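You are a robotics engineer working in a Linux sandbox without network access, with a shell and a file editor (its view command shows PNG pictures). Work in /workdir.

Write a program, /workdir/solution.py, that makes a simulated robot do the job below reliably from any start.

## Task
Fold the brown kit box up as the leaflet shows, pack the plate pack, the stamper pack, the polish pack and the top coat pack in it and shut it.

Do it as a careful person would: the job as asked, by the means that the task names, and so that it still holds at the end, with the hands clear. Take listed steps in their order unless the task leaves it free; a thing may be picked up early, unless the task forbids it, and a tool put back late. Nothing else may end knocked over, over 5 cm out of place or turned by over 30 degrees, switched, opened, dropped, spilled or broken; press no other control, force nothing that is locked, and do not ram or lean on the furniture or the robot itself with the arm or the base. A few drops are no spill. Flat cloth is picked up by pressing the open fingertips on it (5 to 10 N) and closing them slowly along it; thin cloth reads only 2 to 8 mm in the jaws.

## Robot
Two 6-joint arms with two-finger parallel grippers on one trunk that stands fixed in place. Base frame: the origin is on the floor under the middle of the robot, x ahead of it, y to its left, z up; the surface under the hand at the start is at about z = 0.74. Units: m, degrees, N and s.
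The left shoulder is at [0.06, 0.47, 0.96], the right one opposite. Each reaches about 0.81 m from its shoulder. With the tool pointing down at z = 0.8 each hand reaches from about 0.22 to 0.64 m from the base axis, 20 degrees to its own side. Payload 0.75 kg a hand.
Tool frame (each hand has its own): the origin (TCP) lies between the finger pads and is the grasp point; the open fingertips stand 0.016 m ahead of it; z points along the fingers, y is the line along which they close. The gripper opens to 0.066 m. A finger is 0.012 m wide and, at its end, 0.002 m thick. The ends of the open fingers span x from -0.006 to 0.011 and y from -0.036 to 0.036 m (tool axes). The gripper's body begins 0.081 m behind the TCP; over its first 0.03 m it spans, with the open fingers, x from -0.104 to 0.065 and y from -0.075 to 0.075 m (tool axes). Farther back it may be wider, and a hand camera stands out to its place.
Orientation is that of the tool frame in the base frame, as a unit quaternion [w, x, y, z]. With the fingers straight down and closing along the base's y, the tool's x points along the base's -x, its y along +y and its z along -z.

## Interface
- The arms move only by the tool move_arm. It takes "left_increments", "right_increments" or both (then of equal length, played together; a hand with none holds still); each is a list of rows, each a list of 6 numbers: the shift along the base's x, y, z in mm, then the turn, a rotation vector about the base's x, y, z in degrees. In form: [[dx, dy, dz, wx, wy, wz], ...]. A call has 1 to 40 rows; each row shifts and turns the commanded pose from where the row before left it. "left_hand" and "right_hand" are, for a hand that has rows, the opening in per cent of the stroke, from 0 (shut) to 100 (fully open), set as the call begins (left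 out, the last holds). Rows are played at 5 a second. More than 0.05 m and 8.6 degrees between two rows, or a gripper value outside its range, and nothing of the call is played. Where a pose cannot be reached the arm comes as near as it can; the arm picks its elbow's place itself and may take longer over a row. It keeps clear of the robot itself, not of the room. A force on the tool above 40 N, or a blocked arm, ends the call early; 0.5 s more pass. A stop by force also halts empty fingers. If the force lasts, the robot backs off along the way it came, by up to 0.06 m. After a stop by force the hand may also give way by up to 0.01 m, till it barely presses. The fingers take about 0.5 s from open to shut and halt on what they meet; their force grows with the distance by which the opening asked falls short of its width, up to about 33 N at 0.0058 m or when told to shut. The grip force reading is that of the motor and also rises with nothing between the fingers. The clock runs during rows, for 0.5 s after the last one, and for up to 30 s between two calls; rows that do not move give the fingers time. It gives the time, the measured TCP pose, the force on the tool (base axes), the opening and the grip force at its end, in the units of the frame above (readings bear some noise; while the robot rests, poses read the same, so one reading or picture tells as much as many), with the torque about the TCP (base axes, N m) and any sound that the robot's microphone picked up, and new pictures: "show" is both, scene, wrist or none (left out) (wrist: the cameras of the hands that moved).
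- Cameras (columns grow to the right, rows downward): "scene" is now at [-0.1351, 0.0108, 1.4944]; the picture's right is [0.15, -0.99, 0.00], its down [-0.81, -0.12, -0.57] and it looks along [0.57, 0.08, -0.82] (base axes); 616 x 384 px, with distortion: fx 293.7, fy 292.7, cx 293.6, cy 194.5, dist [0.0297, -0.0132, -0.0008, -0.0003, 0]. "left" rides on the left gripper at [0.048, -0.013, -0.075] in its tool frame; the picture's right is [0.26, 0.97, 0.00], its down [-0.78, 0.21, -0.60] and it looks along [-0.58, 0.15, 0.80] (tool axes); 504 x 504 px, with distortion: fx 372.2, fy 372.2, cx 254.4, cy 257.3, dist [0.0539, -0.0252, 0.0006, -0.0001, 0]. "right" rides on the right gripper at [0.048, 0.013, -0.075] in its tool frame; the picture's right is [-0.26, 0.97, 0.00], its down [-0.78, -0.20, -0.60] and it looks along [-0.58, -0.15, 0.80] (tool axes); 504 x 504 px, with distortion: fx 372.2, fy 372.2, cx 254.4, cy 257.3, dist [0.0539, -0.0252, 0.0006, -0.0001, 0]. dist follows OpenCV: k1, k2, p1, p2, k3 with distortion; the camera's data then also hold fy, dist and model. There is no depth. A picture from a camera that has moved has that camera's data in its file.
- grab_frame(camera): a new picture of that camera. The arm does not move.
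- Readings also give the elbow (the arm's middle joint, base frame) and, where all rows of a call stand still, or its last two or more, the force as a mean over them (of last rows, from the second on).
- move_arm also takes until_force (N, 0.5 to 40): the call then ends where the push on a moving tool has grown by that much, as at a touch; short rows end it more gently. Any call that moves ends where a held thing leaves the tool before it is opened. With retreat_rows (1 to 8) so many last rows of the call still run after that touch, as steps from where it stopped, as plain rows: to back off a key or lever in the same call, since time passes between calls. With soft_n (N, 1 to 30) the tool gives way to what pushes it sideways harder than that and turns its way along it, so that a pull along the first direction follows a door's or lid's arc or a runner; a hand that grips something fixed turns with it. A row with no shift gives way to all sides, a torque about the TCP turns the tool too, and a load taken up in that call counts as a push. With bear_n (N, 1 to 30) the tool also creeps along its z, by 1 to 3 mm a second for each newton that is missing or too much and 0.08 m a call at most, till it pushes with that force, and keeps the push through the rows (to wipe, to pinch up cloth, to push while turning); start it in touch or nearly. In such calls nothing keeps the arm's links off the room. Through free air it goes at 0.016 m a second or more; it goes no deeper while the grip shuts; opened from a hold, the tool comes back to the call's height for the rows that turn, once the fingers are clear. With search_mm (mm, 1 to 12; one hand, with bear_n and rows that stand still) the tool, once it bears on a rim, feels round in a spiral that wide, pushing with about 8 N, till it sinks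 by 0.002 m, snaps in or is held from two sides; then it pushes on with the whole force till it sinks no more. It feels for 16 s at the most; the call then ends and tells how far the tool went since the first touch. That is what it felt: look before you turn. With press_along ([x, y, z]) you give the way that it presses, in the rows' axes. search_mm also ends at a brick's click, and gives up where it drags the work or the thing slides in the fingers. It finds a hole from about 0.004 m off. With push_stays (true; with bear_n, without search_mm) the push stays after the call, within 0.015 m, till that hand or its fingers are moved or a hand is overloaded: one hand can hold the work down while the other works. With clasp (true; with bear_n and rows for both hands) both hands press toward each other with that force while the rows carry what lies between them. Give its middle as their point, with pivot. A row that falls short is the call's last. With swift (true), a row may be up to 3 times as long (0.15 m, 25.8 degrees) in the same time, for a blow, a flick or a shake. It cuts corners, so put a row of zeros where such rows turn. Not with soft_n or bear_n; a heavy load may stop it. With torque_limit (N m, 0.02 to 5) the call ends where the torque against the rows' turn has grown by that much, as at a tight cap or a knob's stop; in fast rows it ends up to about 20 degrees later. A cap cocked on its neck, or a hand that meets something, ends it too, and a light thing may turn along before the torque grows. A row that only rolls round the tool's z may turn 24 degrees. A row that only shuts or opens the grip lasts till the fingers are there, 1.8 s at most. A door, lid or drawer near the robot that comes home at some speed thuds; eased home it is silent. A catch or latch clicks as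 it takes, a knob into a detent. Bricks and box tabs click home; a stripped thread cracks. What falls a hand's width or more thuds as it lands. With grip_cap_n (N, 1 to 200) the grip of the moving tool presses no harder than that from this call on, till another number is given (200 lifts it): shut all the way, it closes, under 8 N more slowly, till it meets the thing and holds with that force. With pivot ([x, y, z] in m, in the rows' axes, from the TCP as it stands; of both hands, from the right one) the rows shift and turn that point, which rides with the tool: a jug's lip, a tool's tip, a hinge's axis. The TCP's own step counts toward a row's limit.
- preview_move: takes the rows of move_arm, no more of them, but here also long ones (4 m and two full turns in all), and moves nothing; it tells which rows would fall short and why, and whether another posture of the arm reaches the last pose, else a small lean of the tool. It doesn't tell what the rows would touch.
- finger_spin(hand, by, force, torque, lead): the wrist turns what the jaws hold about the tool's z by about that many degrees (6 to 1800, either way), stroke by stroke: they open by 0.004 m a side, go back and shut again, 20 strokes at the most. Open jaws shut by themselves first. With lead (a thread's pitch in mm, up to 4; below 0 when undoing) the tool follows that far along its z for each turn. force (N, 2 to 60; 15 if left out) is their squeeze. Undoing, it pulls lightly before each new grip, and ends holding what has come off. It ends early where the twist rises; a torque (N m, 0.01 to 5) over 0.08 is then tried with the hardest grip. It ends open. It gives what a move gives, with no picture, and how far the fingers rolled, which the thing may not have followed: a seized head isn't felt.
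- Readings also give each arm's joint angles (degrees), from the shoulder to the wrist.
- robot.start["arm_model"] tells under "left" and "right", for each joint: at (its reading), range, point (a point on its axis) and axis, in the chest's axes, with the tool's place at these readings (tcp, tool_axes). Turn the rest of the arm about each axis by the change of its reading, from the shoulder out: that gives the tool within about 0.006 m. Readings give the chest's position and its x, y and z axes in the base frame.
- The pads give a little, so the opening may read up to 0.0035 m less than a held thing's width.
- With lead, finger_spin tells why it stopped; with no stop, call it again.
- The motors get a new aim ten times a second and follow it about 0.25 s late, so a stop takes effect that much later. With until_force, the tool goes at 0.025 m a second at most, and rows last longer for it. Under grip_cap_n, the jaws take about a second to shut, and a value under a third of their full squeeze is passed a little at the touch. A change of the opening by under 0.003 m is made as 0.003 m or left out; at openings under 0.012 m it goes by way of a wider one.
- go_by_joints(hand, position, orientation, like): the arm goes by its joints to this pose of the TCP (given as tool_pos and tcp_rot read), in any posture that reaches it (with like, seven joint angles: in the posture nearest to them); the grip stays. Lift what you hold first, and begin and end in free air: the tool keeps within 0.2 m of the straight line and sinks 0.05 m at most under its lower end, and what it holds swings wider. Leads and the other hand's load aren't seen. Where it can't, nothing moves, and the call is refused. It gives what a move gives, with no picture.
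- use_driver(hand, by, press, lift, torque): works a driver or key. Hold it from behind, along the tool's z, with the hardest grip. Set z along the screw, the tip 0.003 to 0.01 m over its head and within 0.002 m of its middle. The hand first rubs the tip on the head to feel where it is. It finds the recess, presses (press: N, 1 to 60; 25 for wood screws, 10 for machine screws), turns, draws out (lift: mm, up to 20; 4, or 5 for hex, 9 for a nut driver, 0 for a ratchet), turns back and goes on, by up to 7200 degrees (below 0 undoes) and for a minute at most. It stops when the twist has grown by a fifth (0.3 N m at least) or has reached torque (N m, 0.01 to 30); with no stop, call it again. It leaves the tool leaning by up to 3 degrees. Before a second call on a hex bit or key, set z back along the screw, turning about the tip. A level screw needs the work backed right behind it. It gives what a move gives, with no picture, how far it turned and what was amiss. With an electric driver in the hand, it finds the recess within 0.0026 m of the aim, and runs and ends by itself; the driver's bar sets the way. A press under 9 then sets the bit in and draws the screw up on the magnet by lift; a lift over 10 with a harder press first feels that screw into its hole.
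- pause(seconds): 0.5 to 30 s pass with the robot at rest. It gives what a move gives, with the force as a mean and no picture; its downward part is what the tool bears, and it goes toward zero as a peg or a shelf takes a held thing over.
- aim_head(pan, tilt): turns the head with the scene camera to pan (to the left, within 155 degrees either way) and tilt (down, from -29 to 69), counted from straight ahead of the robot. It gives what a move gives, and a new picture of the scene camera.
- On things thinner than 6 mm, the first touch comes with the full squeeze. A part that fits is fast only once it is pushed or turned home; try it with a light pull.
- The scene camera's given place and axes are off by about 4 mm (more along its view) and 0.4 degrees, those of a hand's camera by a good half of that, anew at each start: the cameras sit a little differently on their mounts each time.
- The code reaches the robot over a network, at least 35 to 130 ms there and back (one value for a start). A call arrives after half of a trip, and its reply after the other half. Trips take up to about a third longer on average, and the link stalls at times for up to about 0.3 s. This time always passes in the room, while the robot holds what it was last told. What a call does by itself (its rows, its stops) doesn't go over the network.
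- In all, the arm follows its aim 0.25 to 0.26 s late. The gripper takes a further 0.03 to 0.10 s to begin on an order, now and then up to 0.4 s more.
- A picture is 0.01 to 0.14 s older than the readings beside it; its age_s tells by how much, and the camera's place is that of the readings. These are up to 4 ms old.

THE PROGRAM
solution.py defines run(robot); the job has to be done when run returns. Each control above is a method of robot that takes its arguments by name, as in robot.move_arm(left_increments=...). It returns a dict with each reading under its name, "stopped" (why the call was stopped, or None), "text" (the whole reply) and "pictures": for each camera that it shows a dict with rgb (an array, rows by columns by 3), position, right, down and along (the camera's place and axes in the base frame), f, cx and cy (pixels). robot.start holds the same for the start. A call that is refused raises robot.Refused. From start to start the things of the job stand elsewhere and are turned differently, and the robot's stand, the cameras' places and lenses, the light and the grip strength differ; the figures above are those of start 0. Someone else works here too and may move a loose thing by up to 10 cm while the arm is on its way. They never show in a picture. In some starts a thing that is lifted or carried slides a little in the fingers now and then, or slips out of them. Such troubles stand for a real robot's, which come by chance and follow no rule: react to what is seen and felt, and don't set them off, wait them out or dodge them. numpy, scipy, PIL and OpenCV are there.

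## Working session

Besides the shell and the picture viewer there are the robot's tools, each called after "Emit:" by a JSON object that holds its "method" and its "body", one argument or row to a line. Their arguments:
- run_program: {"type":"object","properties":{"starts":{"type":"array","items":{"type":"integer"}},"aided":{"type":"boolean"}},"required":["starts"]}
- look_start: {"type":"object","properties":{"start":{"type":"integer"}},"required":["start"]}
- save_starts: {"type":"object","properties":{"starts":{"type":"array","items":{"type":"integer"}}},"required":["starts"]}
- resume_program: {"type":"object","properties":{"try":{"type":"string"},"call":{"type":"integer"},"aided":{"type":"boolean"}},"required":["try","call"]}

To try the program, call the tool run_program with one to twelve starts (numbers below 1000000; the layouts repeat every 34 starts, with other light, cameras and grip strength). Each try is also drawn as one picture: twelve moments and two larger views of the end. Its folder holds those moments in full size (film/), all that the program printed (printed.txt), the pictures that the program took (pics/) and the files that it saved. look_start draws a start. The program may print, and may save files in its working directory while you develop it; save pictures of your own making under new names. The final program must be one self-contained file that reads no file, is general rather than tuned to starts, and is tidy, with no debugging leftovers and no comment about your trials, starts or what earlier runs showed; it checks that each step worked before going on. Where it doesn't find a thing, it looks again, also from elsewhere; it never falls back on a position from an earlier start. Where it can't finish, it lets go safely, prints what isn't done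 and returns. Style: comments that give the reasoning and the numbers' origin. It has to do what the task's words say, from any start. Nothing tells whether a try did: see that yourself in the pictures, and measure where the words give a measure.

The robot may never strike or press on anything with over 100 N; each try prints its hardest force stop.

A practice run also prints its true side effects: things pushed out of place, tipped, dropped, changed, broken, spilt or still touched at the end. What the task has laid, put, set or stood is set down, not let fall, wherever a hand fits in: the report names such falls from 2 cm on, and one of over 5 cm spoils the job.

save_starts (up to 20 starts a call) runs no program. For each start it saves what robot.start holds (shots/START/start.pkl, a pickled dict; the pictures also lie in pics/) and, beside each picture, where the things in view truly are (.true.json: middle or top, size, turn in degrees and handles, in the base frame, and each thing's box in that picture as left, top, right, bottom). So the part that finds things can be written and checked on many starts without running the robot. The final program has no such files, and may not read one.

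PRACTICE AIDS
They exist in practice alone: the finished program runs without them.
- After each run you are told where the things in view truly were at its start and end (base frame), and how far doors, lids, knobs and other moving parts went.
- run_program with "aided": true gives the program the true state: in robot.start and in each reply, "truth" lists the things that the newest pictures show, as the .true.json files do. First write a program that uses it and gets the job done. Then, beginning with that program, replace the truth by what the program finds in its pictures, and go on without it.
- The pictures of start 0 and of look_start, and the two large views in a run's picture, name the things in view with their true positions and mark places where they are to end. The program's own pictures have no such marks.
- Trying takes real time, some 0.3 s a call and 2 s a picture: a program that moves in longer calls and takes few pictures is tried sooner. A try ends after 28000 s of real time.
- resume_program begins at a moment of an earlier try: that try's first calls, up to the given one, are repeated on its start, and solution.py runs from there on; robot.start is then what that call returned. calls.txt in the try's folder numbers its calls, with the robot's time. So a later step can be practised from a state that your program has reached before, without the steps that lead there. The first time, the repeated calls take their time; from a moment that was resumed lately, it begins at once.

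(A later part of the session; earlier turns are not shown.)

```bash
cd /workdir && cat b.sh o.sh && wc -l src/*.py
```

```text
# sh b.sh main.py [state.pkl]
cat src/1kin.py src/2mot.py src/3box.py src/4see.py src/5hand.py src/6fold.py src/7pack.py src/8truth.py $1 > solution.py
if [ -n "$2" ]; then python3 -c "
import pickle,base64,zlib,sys
b=open('$2','rb').read(); print('BLOB=',base64.b64encode(zlib.compress(b)),file=open('solution.py','a')); print('resume at call',pickle.loads(b)['calls'])"; fi
python3 -m py_compile solution.py
n=$(ls runs | tail -1 | cut -c1-3); for d in runs/${n}_*; do echo "== $d"; tail -${1:-200} $d/out.txt; tail -3 $d/printed.txt | cut -c1-200; done
   89 src/1kin.py
  176 src/2mot.py
   78 src/3box.py
  275 src/4see.py
  226 src/5hand.py
   86 src/6fold.py
    0 src/7pack.py
   50 src/8truth.py
   10 src/9a.py
   40 src/9b.py
   32 src/9c.py
   38 src/9d.py
   43 src/e1.py
   46 src/e2.py
   52 src/e3.py
   53 src/e4.py
   21 src/e5.py
   32 src/kin0.py
   85 src/mot0.py
   82 src/old8truth.py
   67 src/vis0.py
 1581 total
```

```bash
cd /workdir && cat src/1kin.py src/2mot.py
```

```text
import copy

import cv2
import numpy as np
from scipy.linalg import block_diag
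from scipy.ndimage import map_coordinates
from scipy.spatial import ConvexHull
from scipy.spatial.transform import Rotation

rad, deg, norm = np.radians, np.degrees, np.linalg.norm
U, V, Z = np.eye(3)
TABLE = 0.74
SIDE = {'left': 1.0, 'right': -1.0}


def turn(vector):
    return Rotation.from_rotvec(vector).as_matrix()


def turn_between(start, end):
    return Rotation.from_matrix(end @ start.T).as_rotvec()


def unit(vector):
    return np.asarray(vector, float) / norm(vector)


def frame(along, camera_side):
    """Tool axes with the fingers along one direction and the camera toward another."""
    z = unit(along)
    x = unit(camera_side - z * (camera_side @ z))
    return np.c_[x, np.cross(z, x), z]


# ---------------------------------------------------------------- arm geometry
# Link lengths and joint ranges are those of robot.start['arm_model'].
UPPER_ARM = np.array([0.05955, 0, 0.3])
FOREARM, WRIST_TO_TCP = 0.3, 0.1998
LINK_TO_TOOL = turn(V * np.pi / 2)
# The joints' ranges less a margin, which also keeps off the stretched elbow
# and the straight wrist, where the robot's own solver would leave our path.
LOWEST, HIGHEST = rad([-170, -100, 24, -170, 10, -172]), rad([170, 68, 175, 170, 124, 172])


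def shoulder(side):
    return np.array([0.06, 0.47 * side, 0.96])


def chain(side, q):
    """TCP place and axes, and each joint's place and axis."""
    waist = turn(Z * -side * q[0])
    upper = waist @ turn(V * q[1])
    fore = upper @ turn(V * (q[2] - np.pi / 2))
    rolled = fore @ turn(U * -side * q[3])
    bent = rolled @ turn(V * q[4])
    top = shoulder(side)
    elbow = top + upper @ UPPER_ARM
    wrist = elbow + fore[:, 0] * FOREARM
    axes = [-side * Z, waist[:, 1], waist[:, 1], -side * fore[:, 0], rolled[:, 1], -side * bent[:, 0]]
    return (wrist + bent[:, 0] * WRIST_TO_TCP, bent @ turn(U * -side * q[5]) @ LINK_TO_TOOL,
            np.array([top, top, elbow, wrist, wrist, wrist]), np.array(axes))


def forward(side, q):
    return chain(side, q)[:2]


def jacobian(side, q, spot=np.zeros(3)):
    """Turn (rows 0-2) and shift (rows 3-5) of a spot on the tool for each joint."""
    place, axes, points, lines = chain(side, q)
    return np.vstack([lines.T, np.cross(lines, place + axes @ spot - points).T])


def inverse(side, place, axes):
    """Joint angles with the elbow up and the wrist bent down; None if out of reach."""
    to_wrist = place - axes[:, 2] * WRIST_TO_TCP - shoulder(side)
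    span, upper = norm(to_wrist), norm(UPPER_ARM)
    if not 0.1 < span < upper + FOREARM:
        return None
    crank = np.arctan2(UPPER_ARM[0], UPPER_ARM[2])
    heading = np.arctan2(to_wrist[1], to_wrist[0])
    lean = (np.arctan2(norm(to_wrist[:2]), to_wrist[2]) - crank
            - np.arccos((upper ** 2 + span ** 2 - FOREARM ** 2) / (2 * upper * span)))
    bend = np.pi + crank - np.arccos((upper ** 2 + FOREARM ** 2 - span ** 2) / (2 * upper * FOREARM))
    rest = (turn(Z * heading) @ turn(V * (lean + bend - np.pi / 2))).T @ axes @ LINK_TO_TOOL.T
    return np.array([-side * heading, lean, bend, -side * np.arctan2(rest[1, 0], -rest[2, 0]),
                     np.arccos(np.clip(rest[0, 0], -1, 1)), -side * np.arctan2(rest[0, 1], rest[0, 2])])


# ---------------------------------------------------------------- motion
# The joints are springs (N m/rad, from torque readings against deflection)
# with a dead band of friction, and they hang below their command.
STIFFNESS = np.array([43, 265, 227, 10.4, 37.1, 10.4])
DEAD_BAND = rad([0.22, 0.72, 0.48, 0, 0, 0])
STROKE = 0.066
FINGERTIP = np.array([0.0025, 0, 0.016])
ROW_TIME, ROW_SHIFT, ROW_TURN, ROWS_A_CALL = 0.2, 0.048, rad(8.4), 40


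class Stuck(Exception):
    """The job cannot go on."""


class Hand:
    """One arm. Its joints truly stand at their readings plus `offset`."""

    def __init__(self, name, reply):
        self.name, self.side = name, SIDE[name]
        self.offset = np.zeros(6)
        self.shift = np.zeros(3)        # of the arm's base
        self.mount = np.zeros(3)        # of its camera, in tool axes
        self.sag = np.zeros(6)          # what the joints hang by beyond `hanging`
        self.heading = np.zeros(6)      # which side of its dead band each joint is on
        self.push, self.give = np.zeros(3), np.zeros(6)
        self.spot = FINGERTIP           # the point of the tool that paths are given for
        self.read(reply)
        self.goal = self.q.copy()
        self.order = self.q - self.hanging(self.q)
        # At the start the command stands a centimetre above the tool, straight down.
        self.command = (np.array(reply[name + '_tool_pos']) + 0.01 * Z, frame(-Z, -U))

    def read(self, reply):
        """The joint readings are rounded; the finer tool pose sharpens them."""
        rounded = rad(np.delete(reply[self.name + '_joint angles'], 2))
        axes = Rotation.from_quat(np.roll(reply[self.name + '_tcp_rot'], -1)).as_matrix()
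        place, seen = forward(self.side, rounded)
        noise = np.repeat([0.002, 0.0001], 3)
        error = np.r_[turn_between(seen, axes), reply[self.name + '_tool_pos'] - place] / noise
        slope = jacobian(self.side, rounded) / noise[:, None]
        self.q = rounded + np.linalg.solve(slope.T @ slope + np.eye(6) / 0.0006 ** 2, slope.T @ error)
        self.gap = reply[self.name + '_finger_gap']

    def hanging(self, q):
        """The shoulder gives by 2.4 degrees for each metre that the wrist stands out, the elbow by 0.3."""
        reach = norm((chain(self.side, q)[2][3] - shoulder(self.side))[:2])
        return self.sag + rad([0, 2.4 * reach, 0.3, 0, 0, 0])

    def restart(self):
        """After a call that fell short, the robot's command stands where the arm is."""
        self.goal, self.push = self.q.copy(), np.zeros(3)
        self.order = self.q - self.hanging(self.q)
        self.command = forward(self.side, self.order)

    def pose(self, q=None):
        place, axes = forward(self.side, (self.q if q is None else q) + self.offset)
        return place + self.shift + axes @ self.spot, axes

    def joints_for(self, place, axes):
        q = inverse(self.side, place - self.shift - axes @ self.spot, axes)
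        if q is None or np.any(q - self.offset < LOWEST) or np.any(q - self.offset > HIGHEST):
            return None
        return q - self.offset

    def give_way(self):
        """Let the wrist stay as it is bent, so that across the fingers the spot exerts just the push."""
        self.give = (self.q - self.goal) * [0, 0, 0, 1, 1, 0]

    def command_for(self, q, push):
        """The pose to order so that the joints come to q and the spot exerts `push`."""
        self.heading = np.clip(self.heading + (q - self.goal) / rad(0.08), -1, 1)
        self.goal = q
        load = jacobian(self.side, q + self.offset, self.spot)[3:].T @ push / STIFFNESS
        self.order = q + DEAD_BAND * self.heading - self.hanging(q) + load + self.give
        return forward(self.side, self.order)


def rows_between(start, end, shift, angle):
    return max(1, int(np.ceil(max(norm(end[0] - start[0]) / shift, norm(turn_between(start[1], end[1])) / angle))))


def between(start, end, share):
    return start[0] + (end[0] - start[0]) * share, turn(turn_between(start[1], end[1]) * share) @ start[1]


class Rig:
    """Both arms, moved along paths of true poses."""

    def __init__(self, robot):
        self.robot = robot
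        self.hands = {name: Hand(name, robot.start) for name in SIDE}
        self.calls = 0

    def take(self, reply):
        self.calls += 1
        self.reply = reply
        for hand in self.hands.values():
            hand.read(reply)
        log_reply(self, reply)
        return reply

    def picture(self, camera):
        self.calls += 1
        reply = self.robot.grab_frame(camera=camera)
        log_truth(reply)
        return reply['pictures'][camera]

    def wait(self, seconds):
        while seconds > 0:
            self.take(self.robot.pause(seconds=float(np.clip(seconds, 0.5, 30))))
            seconds -= 30

    def play(self, tracks, push=None, opening=None, rest=1, free=True, ramp=3, **options):
        """Play one list of joint angles for each hand, all of one length."""
        rows = {hand: [] for hand in tracks}
        before = {hand: (hand.goal, hand.push) for hand in tracks}
        for hand in tracks:
            hand.push = np.array((push or {}).get(hand, np.zeros(3)), float)
            hand.give = hand.give * hand.push.any()
        count = len(next(iter(tracks.values())))
        for i in range(count):
            share = min(1, (i + 1) / min(count, ramp))
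            aims = {hand: hand.command_for(track[i], before[hand][1] * (1 - share) + hand.push * share)
                    for hand, track in tracks.items()}
            parts = max(rows_between(hand.command, aim, ROW_SHIFT, ROW_TURN) for hand, aim in aims.items())
            for hand, aim in aims.items():
                row = np.r_[(aim[0] - hand.command[0]) * 1000, deg(turn_between(hand.command[1], aim[1]))]
                rows[hand] += [list(row / parts)] * parts
                hand.command = aim
        for hand, gap in (opening or {}).items():
            options[hand.name + '_hand'] = float(np.clip(100 * gap / STROKE, 0, 100))
        rows = {hand.name + '_increments': part + [[0.0] * 6] * rest for hand, part in rows.items()}
        for first in range(0, len(next(iter(rows.values()))), ROWS_A_CALL):
            reply = self.take(self.robot.move_arm(
                **{key: part[first:first + ROWS_A_CALL] for key, part in rows.items()}, **options))
            if reply['stopped'] or 'out of reach' in reply['text']:
                for hand in tracks:
                    hand.restart()
                raise Stuck('the arm fell short: %s' % (reply['stopped'] or 'out of reach'))
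        if free:
            for hand in tracks:
                moved = np.ptp([before[hand][0], *tracks[hand]], axis=0) > DEAD_BAND * 0.7
                hand.sag = hand.sag + 0.6 * moved * (hand.q - hand.goal)

    def move(self, paths, speed=0.1, spin=35, **options):
        """Straight lines through each hand's list of poses, the hands in step."""
        last = {hand: hand.pose(hand.goal) for hand in paths}
        tracks = {hand: [] for hand in paths}
        for i in range(max(map(len, paths.values()))):
            aims = {hand: path[min(i, len(path) - 1)] for hand, path in paths.items()}
            count = max(rows_between(last[hand], aim, speed * ROW_TIME, rad(spin) * ROW_TIME)
                        for hand, aim in aims.items())
            for hand, aim in aims.items():
                tracks[hand] += [hand.joints_for(*between(last[hand], aim, (k + 1) / count)) for k in range(count)]
                if any(q is None for q in tracks[hand]):
                    raise Stuck('the %s hand cannot reach %s' % (hand.name, aim[0].round(3)))
            last = aims
        self.play(tracks, **options)

    def swing(self, aims, **options):
        """Through free air by the joints, which cannot run into a joint's stop."""
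        ends = {hand: hand.joints_for(*aim) for hand, aim in aims.items()}
        for hand, end in ends.items():
            if end is None:
                raise Stuck('the %s hand cannot reach %s' % (hand.name, aims[hand][0].round(3)))
        count = max(max(rows_between(hand.pose(hand.goal), aims[hand], 0.035, rad(7)),
                        int(np.abs(end - hand.goal).max() / rad(7.5))) for hand, end in ends.items())
        self.play({hand: np.linspace(hand.goal, end, count + 1)[1:] for hand, end in ends.items()}, **options)

    def settle(self, hand, pose, within=0.002, **options):
        """Go to a pose in free air. The joints' friction lets a miss be mended only by coming again."""
        self.move({hand: [pose]}, **options)
        for _ in range(2):
            if norm(hand.pose()[0] - pose[0]) > within:
                self.move({hand: [(pose[0] + 0.008 * Z, pose[1]), pose]}, speed=0.03)
```

```bash
cd /workdir && cat src/3box.py src/4see.py
```

```text
# ---------------------------------------------------------------- the box
# The box's own frame, in mm: u toward the side that is far from the robot, v toward
# the lid, z up, from the middle of the base. It is mirrored with the layout, so
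# one set of moves serves whichever way the lid points.
CARD = 1.5


def both_halves(half):
    return half + [(-u, v) for u, v in reversed(half)]


# name: (parent, a point on the crease, direction from the crease out, outline when flat)
PANELS = {
    'base': (None, (0, 0), U, both_halves([(91, -94.6), (91, 94.6)])),
    'front': ('base', (0, -94.6), -V, both_halves([(93, -94.6), (93, -146.7)])),
    'top': ('front', (0, -146.7), -V, both_halves([(89.3, -146.7), (89.3, -151.4)])),
    'inner': ('top', (0, -151.4), -V, both_halves([(89.3, -151.4), (86.3, -201)])),
    'back': ('base', (0, 94.6), V, both_halves([(91, 94.6), (91, 146.7)])),
    'lid': ('back', (0, 146.7), V, both_halves([(87.5, 146.7), (87.5, 328.7)])),
    'flap': ('lid', (0, 328.7), V, both_halves([(85, 328.7), (72, 373)])),
}
for _end, _sign in (('far', 1), ('near', -1)):
    for _name, _parent, _crease, _out, _outline in (
            ('side', 'base', (91, 0), U, [(91, -92.1), (143.2, -92.1), (143.2, 92.1), (91, 92.1)]),
            ('front ear', _end + ' side', (117, -92.1), -V,
             [(93.5, -92.1), (93.5, -151), (132, -151), (141.7, -131), (141.7, -92.1)]),
            ('back ear', _end + ' side', (117, 92.1), V,
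             [(93.5, 92.1), (93.5, 148), (132, 148), (141.7, 129), (141.7, 92.1)]),
            ('wing', 'lid', (87.5, 240), U,
             [(87.5, 151.5), (103, 157), (117, 173), (130, 200), (130, 308), (87.5, 325.4)])):
        PANELS[_end + ' ' + _name] = (_parent, (_sign * _crease[0], _crease[1]), _out * [_sign, 1, 1],
                                      [(_sign * u, v) for u, v in _outline])


def fold(out, angle):
    """The turn that lifts the direction `out` toward z by an angle in degrees."""
    return (np.eye(3) + np.sin(rad(angle)) * (np.outer(Z, out) - np.outer(out, Z))
            + (np.cos(rad(angle)) - 1) * (np.outer(out, out) + np.outer(Z, Z)))


class Box:
    def __init__(self, x, y, yaw, mirror):
        """yaw turns the robot's x into u; mirror is +1 with the lid to the left."""
        self.x, self.y, self.yaw, self.mirror = x, y, yaw, mirror
        self.angle = {name: 0.0 for name in PANELS if name != 'base'}

    @property
    def axes(self):
        return turn(Z * self.yaw) * [1, self.mirror, 1]

    def world(self, point):
        return np.asarray(point) / 1000 @ self.axes.T + [self.x, self.y, TABLE]

    def local(self, place):
        return (place - [self.x, self.y, TABLE]) @ self.axes * 1000

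    def pose(self, point, along, camera_side):
        return self.world(point), frame(self.axes @ along, self.axes @ camera_side)

    def placing(self, name, angles=None):
        """Matrix and shift that carry a panel from its flat place to where it is now."""
        parent, crease, out, _ = PANELS[name]
        if parent is None:
            return np.eye(3), np.zeros(3)
        matrix, shift = self.placing(parent, angles)
        own = fold(out, (angles or {}).get(name, self.angle[name]))
        crease = np.r_[crease, CARD / 2]
        return matrix @ own, shift + matrix @ (crease - own @ crease)

    def on(self, name, flat, angles=None):
        matrix, shift = self.placing(name, angles)
        return np.asarray(flat) @ matrix.T + shift


def hangs_on(name, other):
    return name == other or (name is not None and hangs_on(PANELS[name][0], other))


# ---------------------------------------------------------------- seeing
CARD_WARMTH = 0.41      # log(red / blue) of the card less that of the table, in any light


class View:
    """A picture, and the camera's place and axes as far as they are known."""

    def __init__(self, picture):
        self.place = np.array(picture['position'])
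        self.axes = np.array([picture[key] for key in ('right', 'down', 'along')]).T
        self.focal, self.centre = np.array([picture['f'], picture['fy']]), np.array([picture['cx'], picture['cy']])
        self.lens = np.array(picture['dist'], float)
        self.rgb = cv2.GaussianBlur(picture['rgb'].astype(np.float32), (0, 0), 0.8) + 3
        self.level = self.rgb.mean(axis=2)
        self.warmth = np.log(self.rgb[..., 0] / self.rgb[..., 2])

    def nudged(self, error, pivot):
        """The same picture from a camera turned about a pivot and shifted."""
        other, matrix = copy.copy(self), turn(error[:3])
        other.place, other.axes = pivot + matrix @ (self.place - pivot) + error[3:], matrix @ self.axes
        return other

    def project(self, places):
        seen = (places - self.place) @ self.axes
        x, y = np.moveaxis(np.clip(seen[..., :2] / np.maximum(seen[..., 2:], 0.005), -1.3, 1.3), -1, 0)
        k1, k2, p1, p2, _ = self.lens
        r2 = x * x + y * y
        scale = 1 + k1 * r2 + k2 * r2 * r2
        return self.centre + self.focal * np.stack([x * scale + 2 * p1 * x * y + p2 * (r2 + 2 * x * x),
                                                    y * scale + 2 * p2 * x * y + p1 * (r2 + 2 * y * y)], -1)

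    def rays(self, pixels):
        flat = cv2.undistortPoints(((pixels - self.centre) / self.focal).reshape(-1, 1, 2), np.eye(3), self.lens)
        return np.c_[flat[:, 0], np.ones(len(flat))] @ self.axes.T

    def inside(self, pixels, margin=2):
        return np.all((pixels > margin) & (pixels < np.array(self.level.shape[::-1]) - 1 - margin), axis=-1)


def sample(image, pixels):
    return map_coordinates(image, [pixels[..., 1], pixels[..., 0]], order=1, mode='nearest')


def rim_of(outline, step=4.0):
    """Points along a convex outline, each with its edge's direction and outward normal."""
    corners = np.c_[outline, np.zeros(len(outline))]
    rows = []
    for start, end in zip(corners, np.roll(corners, -1, axis=0)):
        count, along = int(norm(end - start) / step), unit(end - start)
        out = np.cross(along, Z) * np.sign(np.cross(along, Z) @ (start - corners.mean(axis=0)))
        rows += [(start + (end - start) * (k + 0.5) / count, along, out) for k in range(count)]
    return np.array(rows)


RIMS = {name: rim_of(panel[3]) for name, panel in PANELS.items()}
HULLS = {name: ConvexHull(panel[3]).equations for name, panel in PANELS.items()}


def meets(box, origin, rays, names=PANELS, margin=0.0):
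    """For each ray, how many of its lengths off it first meets one of the panels."""
    origin, rays = box.local(origin), rays @ box.axes * 1000
    first = np.full(len(rays), np.inf)
    for name in names:
        matrix, shift = box.placing(name)
        start, way = (origin - shift) @ matrix, rays @ matrix
        far = (CARD / 2 - start[2]) / (way[:, 2] + 1e-12)
        flat = start[:2] + way[:, :2] * far[:, None]
        hit = (far > 0) & np.all(flat @ HULLS[name][:, :2].T + HULLS[name][:, 2] < margin, axis=1)
        first = np.where(hit, np.minimum(first, far), first)
    return first


def silhouette(box, view, skip=()):
    """The rim points that stand against the table: {panel: flat points}, and their normals in the picture."""
    points, normals, beyond = {}, [], []
    for name in PANELS:
        matrix, shift = box.placing(name)
        rim = RIMS[name] @ matrix.T
        sight = rim[:, 0] + shift - box.local(view.place)
        across = np.cross(sight, rim[:, 1])
        across *= (np.sign(np.sum(across * rim[:, 2], axis=1)) / norm(across, axis=1))[:, None]
        # Of the card's two faces, the one whose edge lies farther out makes the outline.
        flat = RIMS[name][:, 0] + np.outer(across @ matrix[:, 2] > 0, Z * CARD)
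        places = flat @ matrix.T + shift
        pixels = view.project(box.world(places))
        along = view.project(box.world(places + rim[:, 1])) - pixels
        normal = along[:, ::-1] * [1, -1] / (norm(along, axis=1)[:, None] + 1e-9)
        normal *= np.sign(np.sum(normal * (view.project(box.world(places + across)) - pixels), axis=1))[:, None]
        keep = view.inside(pixels) & (name not in skip)
        points[name] = flat[keep]
        normals.append(normal[keep])
        beyond.append((places + across * norm(sight, axis=1)[:, None] * 4 / view.focal[0])[keep])
    free = np.isinf(meets(box, view.place, box.world(np.vstack(beyond)) - view.place, margin=1.5))
    parts = np.split(free, np.cumsum([len(part) for part in points.values()]))
    return {name: flat[part] for (name, flat), part in zip(points.items(), parts)}, np.vstack(normals)[free]


def card_edges(view, pixels, normals, reach):
    """How far along each normal card gives way to table, and whether it does."""
    steps = np.arange(-reach - 4, reach + 4.1, 0.5)
    lines = pixels[:, None] + steps[:, None] * normals[:, None]
    warmth, level = sample(view.warmth, lines), sample(view.level, lines)
    drop = warmth[:, 2:-10] - warmth[:, 10:-2]
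    # The table is half as bright again as the card; the black arms are far darker than either.
    ratio = level[:, 12:] / level[:, :-12]
    slope = (warmth[:, 4:-8] - warmth[:, 8:-4]) * ((drop > 0.45 * CARD_WARMTH) & (ratio > 0.8) & (ratio < 3.2)
                                                   & view.inside(lines[:, 6:-6]))
    steps = steps[6:-6]
    best = np.argmax(slope * (1 - 0.4 * np.abs(steps) / reach), axis=1)
    near = slope * (np.abs(steps - steps[best][:, None]) < 1.6)
    found = (near.max(axis=1, initial=0) > 0) & (np.abs(steps[best]) < reach)
    return (near ** 2 @ steps) / (np.sum(near ** 2, axis=1) + 1e-9), found


class Fit:
    """Lays the model's outline on a picture by moving the camera, the box and its creases.

    `doubt` is the covariance of the camera's turn and shift and of the box's x, y and yaw;
    `creases` gives the deviation in degrees of those creases that may have moved.
    """

    def __init__(self, view, box, doubt, creases, reach, skip=()):
        prior = block_diag(doubt, np.diag(np.square(list(creases.values()), dtype=float)))
        root = np.linalg.cholesky(prior)

        def state(x):
            values, moved = root @ x, copy.deepcopy(box)
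            moved.x, moved.y, moved.yaw = np.array([box.x, box.y, box.yaw]) + values[6:9]
            for name, change in zip(creases, values[9:]):
                moved.angle[name] += change
            return view.nudged(values[:6], view.place), moved

        def outline(x, points):
            seen, moved = state(x)
            return seen.project(moved.world(np.vstack([moved.on(name, flat) for name, flat in points.items()])))

        x, weight = np.zeros(len(prior)), np.eye(len(prior))
        self.count, self.share = 0, 0.0
        for span in [r for r in (60, 60, 40, 40, 28, 20, 14, 9, 6) if r <= reach] + [4, 3, 3]:
            points, normals = silhouette(state(x)[1], state(x)[0], skip)
            pixels = outline(x, points)
            misses, found = card_edges(view, pixels, normals, span)
            if found.sum() < 8:
                self.count = 0
                break
            slope = np.stack([np.sum((outline(x + 1e-4 * step, points) - pixels) * normals, axis=1)[found] / 1e-4
                              for step in np.eye(len(x))], axis=1)
            change, noise = np.zeros(len(x)), max(0.7, span / 6)
            for _ in range(8):
                left = misses[found] - slope @ change
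                # Neighbouring points share their errors, so six count as one.
                trust = 1 / (noise ** 2 + left ** 2) / 6
                weight = slope.T @ (slope * trust[:, None]) + np.eye(len(x))
                change = np.linalg.solve(weight, slope.T @ (trust * misses[found]) - x)
            x = x + change
            self.count, self.share = int(np.sum(np.abs(left) < 1.5)), np.sum(np.abs(left) < 1.5) / len(found)
        self.view, self.box = state(x)
        self.change, self.strain = (root @ x)[:9], norm(x)
        self.doubt = (root @ np.linalg.inv(weight) @ root.T)[:9, :9]


class Survey:
    """Where the box, the cameras and the arms truly are, with one covariance for all.

    The state holds the box's x, y and yaw, the scene camera's turn and shift, and for each
    arm its joint offsets, the shift of its base and that of its camera on the mount.
    """
    BOX, SCENE, ARM = slice(0, 3), slice(3, 9), {'left': slice(9, 21), 'right': slice(21, 33)}

    def __init__(self, rig, box):
        self.rig, self.box = rig, box
        self.scene = np.zeros(6)
        arm = np.r_[rad([0.8, 0.8, 0.8, 3, 3, 3]), [0.012] * 3, 0.0015, 0.0015, 0.003]
        self.doubt = np.diag(np.r_[0.01, 0.01, 0.05, [rad(0.45)] * 3, [0.004] * 3, arm, arm] ** 2)

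    def loosen(self, shift, yaw):
        """The box may have moved by so many mm and degrees."""
        self.doubt[self.BOX, self.BOX] += np.diag([shift / 1000, shift / 1000, rad(yaw)]) ** 2

    def view(self, camera, picture):
        """The picture from the camera's true place, and how that place hangs on the state."""
        view, slope = View(picture), np.zeros((9, len(self.doubt)))
        slope[6:, self.BOX] = np.eye(3)
        if camera == 'scene':
            slope[:6, self.SCENE] = np.eye(6)
            return view.nudged(self.scene, view.place), slope
        hand = self.rig.hands[camera]
        (read, read_axes), (place, axes) = forward(hand.side, hand.q), forward(hand.side, hand.q + hand.offset)
        slope[:6, self.ARM[camera]] = np.c_[jacobian(hand.side, hand.q + hand.offset, (view.place - read) @ read_axes),
                                            np.vstack([np.zeros((3, 6)), np.c_[np.eye(3), axes]])]
        error = np.r_[turn_between(read_axes, axes), place + hand.shift + axes @ hand.mount - read]
        return view.nudged(error, read), slope

    def learn(self, slope, prior, change, posterior):
        gain = self.doubt @ slope.T @ np.linalg.inv(prior)
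        self.doubt = self.doubt + gain @ (posterior - prior) @ gain.T
        step = gain @ change
        self.box.x, self.box.y, self.box.yaw = np.array([self.box.x, self.box.y, self.box.yaw]) + step[self.BOX]
        self.scene = self.scene + step[self.SCENE]
        for name, hand in self.rig.hands.items():
            offset, shift, mount = np.split(step[self.ARM[name]], [6, 9])
            hand.offset, hand.shift, hand.mount = hand.offset + offset, hand.shift + shift, hand.mount + mount

    def see(self, camera, picture, creases=None, reach=14, skip=()):
        """Refine the state from a picture; None if the box isn't where it was expected."""
        view, slope = self.view(camera, picture)
        own = [rad(0.03)] * 3 + [0.0003] * 3 if camera == 'scene' else [rad(0.25)] * 3 + [0.0008] * 3
        prior = slope @ self.doubt @ slope.T + np.diag(np.r_[own, 1e-5, 1e-5, 1e-5] ** 2)
        folded = {name: 2.0 for name, angle in self.box.angle.items() if angle > 2 and name not in skip}
        fit = Fit(view, self.box, prior, {**folded, **(creases or {})}, reach, skip)
        log_fit(self, camera, fit)
        if fit.count < 30 or fit.strain > 7:
            return None
        self.learn(slope, prior, fit.change, fit.doubt)
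        self.box.angle = fit.box.angle
        return fit

    def touched(self, hand, height):
        """The fingertip rests on something so many mm above the table."""
        place, axes = hand.pose()
        slope = np.zeros((1, len(self.doubt)))
        slope[0, self.ARM[hand.name]] = np.r_[jacobian(hand.side, hand.q + hand.offset, hand.spot)[5], Z, 0, 0, 0]
        miss = TABLE + height / 1000 + 0.005 * abs(axes[2, 0]) - place[2]
        prior = slope @ self.doubt @ slope.T
        share = prior / (prior + 0.001 ** 2)
        if abs(miss) < 3 * np.sqrt(prior[0, 0]) + 0.003:
            self.learn(slope, prior, share[0] * miss, prior * (1 - share))


def table_grid(step):
    """Places on the table's plane, in rows along x and columns along y."""
    x, y = np.meshgrid(np.arange(0.1, 0.85, step), np.arange(-0.75, 0.75, step), indexing='ij')
    return np.stack([x, y, np.full_like(x, TABLE)], axis=-1)


def table_colour(view):
    """The table fills most of the scene picture's middle, and is its brightest part."""
    colours = view.rgb[tuple(np.clip(view.project(table_grid(0.01)[25:45, 20:130]), 0, [615, 383]).astype(int).T[::-1])]
    colours = colours.reshape(-1, 3)
    level = colours.sum(axis=1)
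    return np.median(colours[level > np.percentile(level, 60)], axis=0)


def cardness(view, white):
    """+1 on card, -1 on the table, 0 on what hides them."""
    tint = np.log(view.rgb / white)
    warmth, green = tint[..., 0] - tint[..., 2], tint[..., 1] - (tint[..., 0] + tint[..., 2]) / 2
    lit = view.level > 0.3 * white.mean()
    card = lit & (np.abs(warmth - 1.1 * CARD_WARMTH) < 0.22) & (np.abs(green) < 0.12)
    table = (view.level > 0.5 * white.mean()) & (np.abs(warmth) < 0.18) & (np.abs(green) < 0.08)
    return card.astype(np.float32) - table


def search(view, white, box, yaws):
    """Where the box, folded as it is, best matches the scene picture: score, x, y, yaw."""
    step, half = 0.004, 100
    grid = table_grid(step)
    pixels = view.project(grid)
    seen = np.pad(sample(cardness(view, white), pixels) * view.inside(pixels), half)
    best = (-np.inf,)
    for yaw in yaws:
        trial, shape = copy.copy(box), np.zeros((2 * half + 1,) * 2, np.float32)
        trial.yaw = yaw
        for name, panel in PANELS.items():
            sight = trial.world(trial.on(name, np.c_[panel[3], np.zeros(len(panel[3]))])) - view.place
            shadow = view.place + sight * (TABLE - view.place[2]) / sight[:, 2:]
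            cv2.fillPoly(shape, [np.round((shadow[:, 1::-1] - [box.y, box.x]) / step + half).astype(np.int32)], 1)
        # Card inside the outline and table in a band round it both count for a match.
        shape -= 2 * (cv2.dilate(shape, np.ones((9, 9))) - shape)
        score = cv2.matchTemplate(seen, shape, cv2.TM_CCORR) / np.abs(shape).sum()
        at = np.unravel_index(score.argmax(), score.shape)
        best = max(best, (score[at], *grid[at][:2], yaw))
    return best
```

```bash
cd /workdir && cat src/5hand.py
```

```text
# ---------------------------------------------------------------- handling the blank
DOWN = frame(-Z, -U)


def leaning(toward, lean, aside=np.zeros(3), slant=0):
    """Fingers down, their tips leading by `lean` degrees one way and `slant` another."""
    along = toward * np.sin(rad(lean)) - Z * np.cos(rad(lean))
    return along * np.cos(rad(slant)) + aside * np.sin(rad(slant))


def reaching(hand, *places):
    """Axes that lean outward just enough to reach these places, the camera toward the arm."""
    away = [(place - shoulder(hand.side)) * [1, 1, 0] for place in places]
    heading = unit(sum(map(unit, away)))
    lean = np.arcsin(np.clip((max(map(norm, away)) - 0.5) / 0.216, 0, 0.7))
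    return frame(leaning(heading, deg(lean)), -heading)


class Work:
    """Looking at the box and the basic ways of touching it."""

    def __init__(self, robot):
        self.rig = Rig(robot)
        self.park(*self.rig.hands.values())
        picture = self.rig.picture('scene')
        view = View(picture)
        self.white = table_colour(view)
        score, x, y, yaw = search(view, self.white, Box(0.4, 0, 0, 1), rad(np.arange(0, 360, 4)))
        if score < 0.55:
            raise Stuck('the flat box is not in sight')
        self.box = Box(x, y, (yaw + np.pi / 2) % np.pi - np.pi / 2, 1 if np.cos(yaw) > 0 else -1)
        self.survey = Survey(self.rig, self.box)
        self.survey.see('scene', picture, reach=6)
        names = ('left', 'right') if self.box.mirror < 0 else ('right', 'left')
        self.F, self.L = (self.rig.hands[name] for name in names)

    def park(self, *hands):
        self.rig.swing({hand: (np.array([0.3, 0.42 * hand.side, 0.95]), DOWN) for hand in hands},
                       opening={hand: STROKE for hand in hands})

    def calibrate(self):
        """Views of the blank from three sides tell each arm's offsets."""
        for hand in (self.F, self.L):
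            for x, y, z, heading, lean in ((0.33, 0.22, 0.92, 25, 10), (0.4, 0.2, 0.88, 85, 0),
                                           (0.47, 0.14, 0.87, 140, 10)):
                axes = turn(Z * -hand.side * rad(heading)) @ turn(V * rad(lean)) @ DOWN
                self.rig.swing({hand: (np.array([x, y * hand.side, z]), axes)}, rest=2)
                self.look(hand, reach=60)
            self.park(hand)

    def find_table_edge(self):
        view = self.survey.view('scene', self.rig.picture('scene'))[0]
        grid = table_grid(0.004)[:, 75:300]
        table = sample(cardness(view, self.white), view.project(grid)) < -0.5
        # The edge runs along y; things on it only hide the table, so most columns tell it.
        runs = cv2.erode(table.astype(np.uint8), np.ones((5, 1)), anchor=(0, 0))
        self.edge = np.percentile(grid[runs.argmax(axis=0), 0, 0][runs.any(axis=0)], 30)

    def look(self, hand=None, creases=None, reach=14, skip=()):
        camera = hand.name if hand else 'scene'
        return self.survey.see(camera, self.rig.picture(camera), creases, reach if hand else min(reach, 6), skip)

    def measure(self, name, angles, hand=None):
        """A crease's angle: the one of those given whose outline best matches the picture, refined."""
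        camera = hand.name if hand else 'scene'
        picture = self.rig.picture(camera)
        view = self.survey.view(camera, picture)[0]
        moving = [other for other in PANELS if hangs_on(other, name)]
        pixels = np.mgrid[2:view.level.shape[1]:2 + 3 * bool(hand), 2:view.level.shape[0]:2 + 3 * bool(hand)]
        pixels = pixels.reshape(2, -1).T.astype(float)
        rays, seen = view.rays(pixels), sample(cardness(view, self.white), pixels)
        to_crease = self.box.world(self.box.on(name, np.r_[PANELS[name][1], 0])) - view.place
        keep = (seen != 0) & (norm(np.cross(rays, to_crease), axis=1) < 0.3 * norm(rays, axis=1))
        rays, seen = rays[keep], seen[keep]
        keep = np.isinf(meets(self.box, view.place, rays, [other for other in PANELS if other not in moving]))
        scores = []
        for self.box.angle[name] in angles:
            scores.append(seen[keep] @ np.isfinite(meets(self.box, view.place, rays[keep], moving)))
        self.box.angle[name] = float(angles[int(np.argmax(scores))])
        self.survey.see(camera, picture, {name: 4.0}, 14 if hand else 6)
        note(self, 'measured ' + name)
        return self.box.angle[name]

    def tip(self, hand):
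        return self.box.local(hand.pose()[0])

    def use(self, hand, gap=0.0, toward=None, axes=None):
        """Give paths for the middle of the fingertips, or for the finger on one side."""
        hand.spot = FINGERTIP
        if toward is not None:
            hand.spot = FINGERTIP + V * np.sign(axes[:, 1] @ self.box.axes @ toward) * (gap / 2 + 0.001)

    def approach(self, hand, pose, gap, height=130):
        here, axes = hand.pose(hand.goal)
        z = TABLE + height / 1000
        if here[2] < z - 0.005:
            self.rig.move({hand: [(np.r_[here[:2], z], axes)]}, speed=0.15, rest=0)
        self.rig.swing({hand: (np.r_[pose[0][:2], max(z, pose[0][2])], pose[1])}, opening={hand: gap})
        self.rig.settle(hand, pose, speed=0.15)

    def land(self, hand, pose, height):
        """Lower the fingertip on something so many mm thick, which also tells the arm's height."""
        corner = 5 * abs(pose[1][2, 0])
        for depth in (4, 7, 10, 13):
            self.rig.move({hand: [(np.r_[pose[0][:2], TABLE + (height + corner - depth) / 1000], pose[1])]},
                          speed=0.03, free=False)
            if hand.pose()[0][2] - hand.pose(hand.goal)[0][2] > 0.0025:
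                off = self.tip(hand)[2] - height - corner
                self.survey.touched(hand, height)
                if abs(off) > 2.5: print('    landed', hand.name, round(off, 1))
                return self.tip(hand)[2]
        raise Stuck('the %s hand found nothing to rest on' % hand.name)

    def press(self, hand, place, axes, force, height=130):
        """Hold the card down with both open fingers, so that it cannot turn under them."""
        self.use(hand)
        self.approach(hand, (place + 0.015 * Z, axes), STROKE, height)
        self.land(hand, (place, axes), CARD)
        self.rig.play({hand: [hand.goal] * 3}, free=False, push={hand: -force * Z})

    def brace(self, hand, force):
        self.rig.play({hand: [hand.goal]}, free=False, rest=0, push={hand: self.box.axes @ force + Z * hand.push[2]})

    def lift(self, *hands, height=130):
        poses = {hand: hand.pose(hand.goal) for hand in hands}
        self.rig.move({hand: [(place + 0.012 * Z, axes)] for hand, (place, axes) in poses.items()},
                      speed=0.04, free=False, rest=0)
        self.rig.move({hand: [(np.r_[place[:2], TABLE + height / 1000], axes)]
                       for hand, (place, axes) in poses.items()}, speed=0.15)

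    def slide(self, hands, x, y, yaw):
        """Slide the box under the fingers that press on it; the table holds with a fifth of their force."""
        box, goal = self.box, np.array([x, y, yaw])
        pressing = {hand: hand.push[2] * Z for hand in hands}
        for _ in range(3):
            start, paths, push = np.array([box.x, box.y, box.yaw]), {}, {}
            if norm((goal - start) * [1, 1, 0.2]) < 0.01:
                break
            for hand in hands:
                place, axes = hand.pose(hand.goal)
                paths[hand] = [(Box(*way, box.mirror).world(box.local(place)), turn(Z * (way[2] - box.yaw)) @ axes)
                               for way in np.linspace(start, goal, 5)[1:]]
                push[hand] = pressing[hand] + 2.5 * unit(paths[hand][-1][0] - place + 1e-6)
            self.rig.move(paths, speed=0.06, spin=20, free=False, push=push, rest=2)
            self.rig.play({hand: [hand.goal] for hand in hands}, free=False, rest=0, push=pressing)
            box.x, box.y, box.yaw = goal
            self.find_box()

    def find_box(self):
        picture = self.rig.picture('scene')
        view, box = self.survey.view('scene', picture)[0], self.box
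        score, x, y, yaw = search(view, self.white, box, box.yaw + rad(np.arange(-30, 31, 3)))
        box.x, box.y, box.yaw = x, y, yaw
        self.survey.loosen(6, 3)
        self.survey.see('scene', picture, reach=6)
        note(self, 'found %.2f' % score)

    def drag(self, x, y, yaw):
        goal = Box(x, y, yaw, self.box.mirror)
        for hand, point in ((self.F, (0, -120, 0)), (self.L, (0, 220, 0))):
            place = self.box.world(point)
            self.press(hand, place, reaching(hand, place, goal.world(point)), 7)
        self.slide((self.F, self.L), x, y, yaw)
        self.lift(self.F, self.L)

    def hold(self, hand, point, axes=None, to=None):
        """Pin the box at a point, after sliding it to the x given."""
        place = self.box.world(point)
        if axes is None:
            axes = reaching(hand, place)
        self.press(hand, place, axes, 8)
        if to is not None:
            self.slide((hand,), to, 0.1 * self.F.side, 0)
        self.rig.play({hand: [hand.goal]}, free=False, push={hand: -20 * Z})

    def edge_poses(self, edge, inward, aside, slant, camera_side):
        """Poses by depth past an edge, height and lean, with the jaws opening across the edge."""
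        def at(depth, z, lean):
            along = leaning(inward, lean, aside, slant)
            x = np.cross(inward * np.cos(rad(lean)) + Z * np.sin(rad(lean)), along)
            return self.box.pose(np.r_[edge, 0] + inward * depth + Z * z, along, x * np.sign(x @ camera_side))
        return at

    def pry(self, hand, at, inward):
        """Lift a flat panel's edge with the pad of the finger that stands outside it.

        Friction alone lifts it the first 2 mm, and the crease keeps about half of that.
        On a second pass the slanted pad gets under the edge and carries it up.
        """
        rig, way = self.rig, self.box.axes @ inward

        def depth():
            return (hand.pose()[0] - at(0, 0, 8)[0]) @ way * 1000

        def meet(lean, force):
            rig.settle(hand, at(-6, 8, lean), within=0.004, speed=0.03)
            floor = self.land(hand, at(-6, 0, lean), 0)
            low = self.box.local(hand.pose(hand.goal)[0])[2]
            # A firmer push first carries the tip through the table's friction up to the edge.
            rig.move({hand: [at(0, low, lean)]}, speed=0.004, free=False, push={hand: way * 3}, ramp=9)
            note_pry(self, hand, at, inward)
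            for _ in range(2):
                hand.give_way()
                rig.play({hand: [hand.goal]}, free=False, rest=0, push={hand: way * force})
            note_pry(self, hand, at, inward)
            return floor

        floor = meet(8, 2)
        for z in range(-2, 16):
            if depth() > 8:
                note_pry(self, hand, at, inward, True)
                return False
            hand.give_way()
            rig.move({hand: [at(0, floor + z, 8)]}, free=False, rest=0, push={hand: hand.push})
            if self.tip(hand)[2] > floor + 1.8:
                break
        note_pry(self, hand, at, inward)
        # Sinking while it lets go, the pad would wipe the edge flat again.
        rig.move({hand: [at(0, floor + z + 1.5, 8)]}, speed=0.003, free=False, push={hand: -2 * way})
        floor = meet(14, 2.5)
        if depth() < 8:
            # Friction creeps, so this lift is made in one go.
            rig.move({hand: [at(z * z / 104, floor + z, lean) for z, lean in ((0, 16), (7, 19), (14, 21), (20, 22))]},
                     speed=0.03, free=False, push={hand: hand.push})
        note_pry(self, hand, at, inward, True)
        return depth() < 12
```

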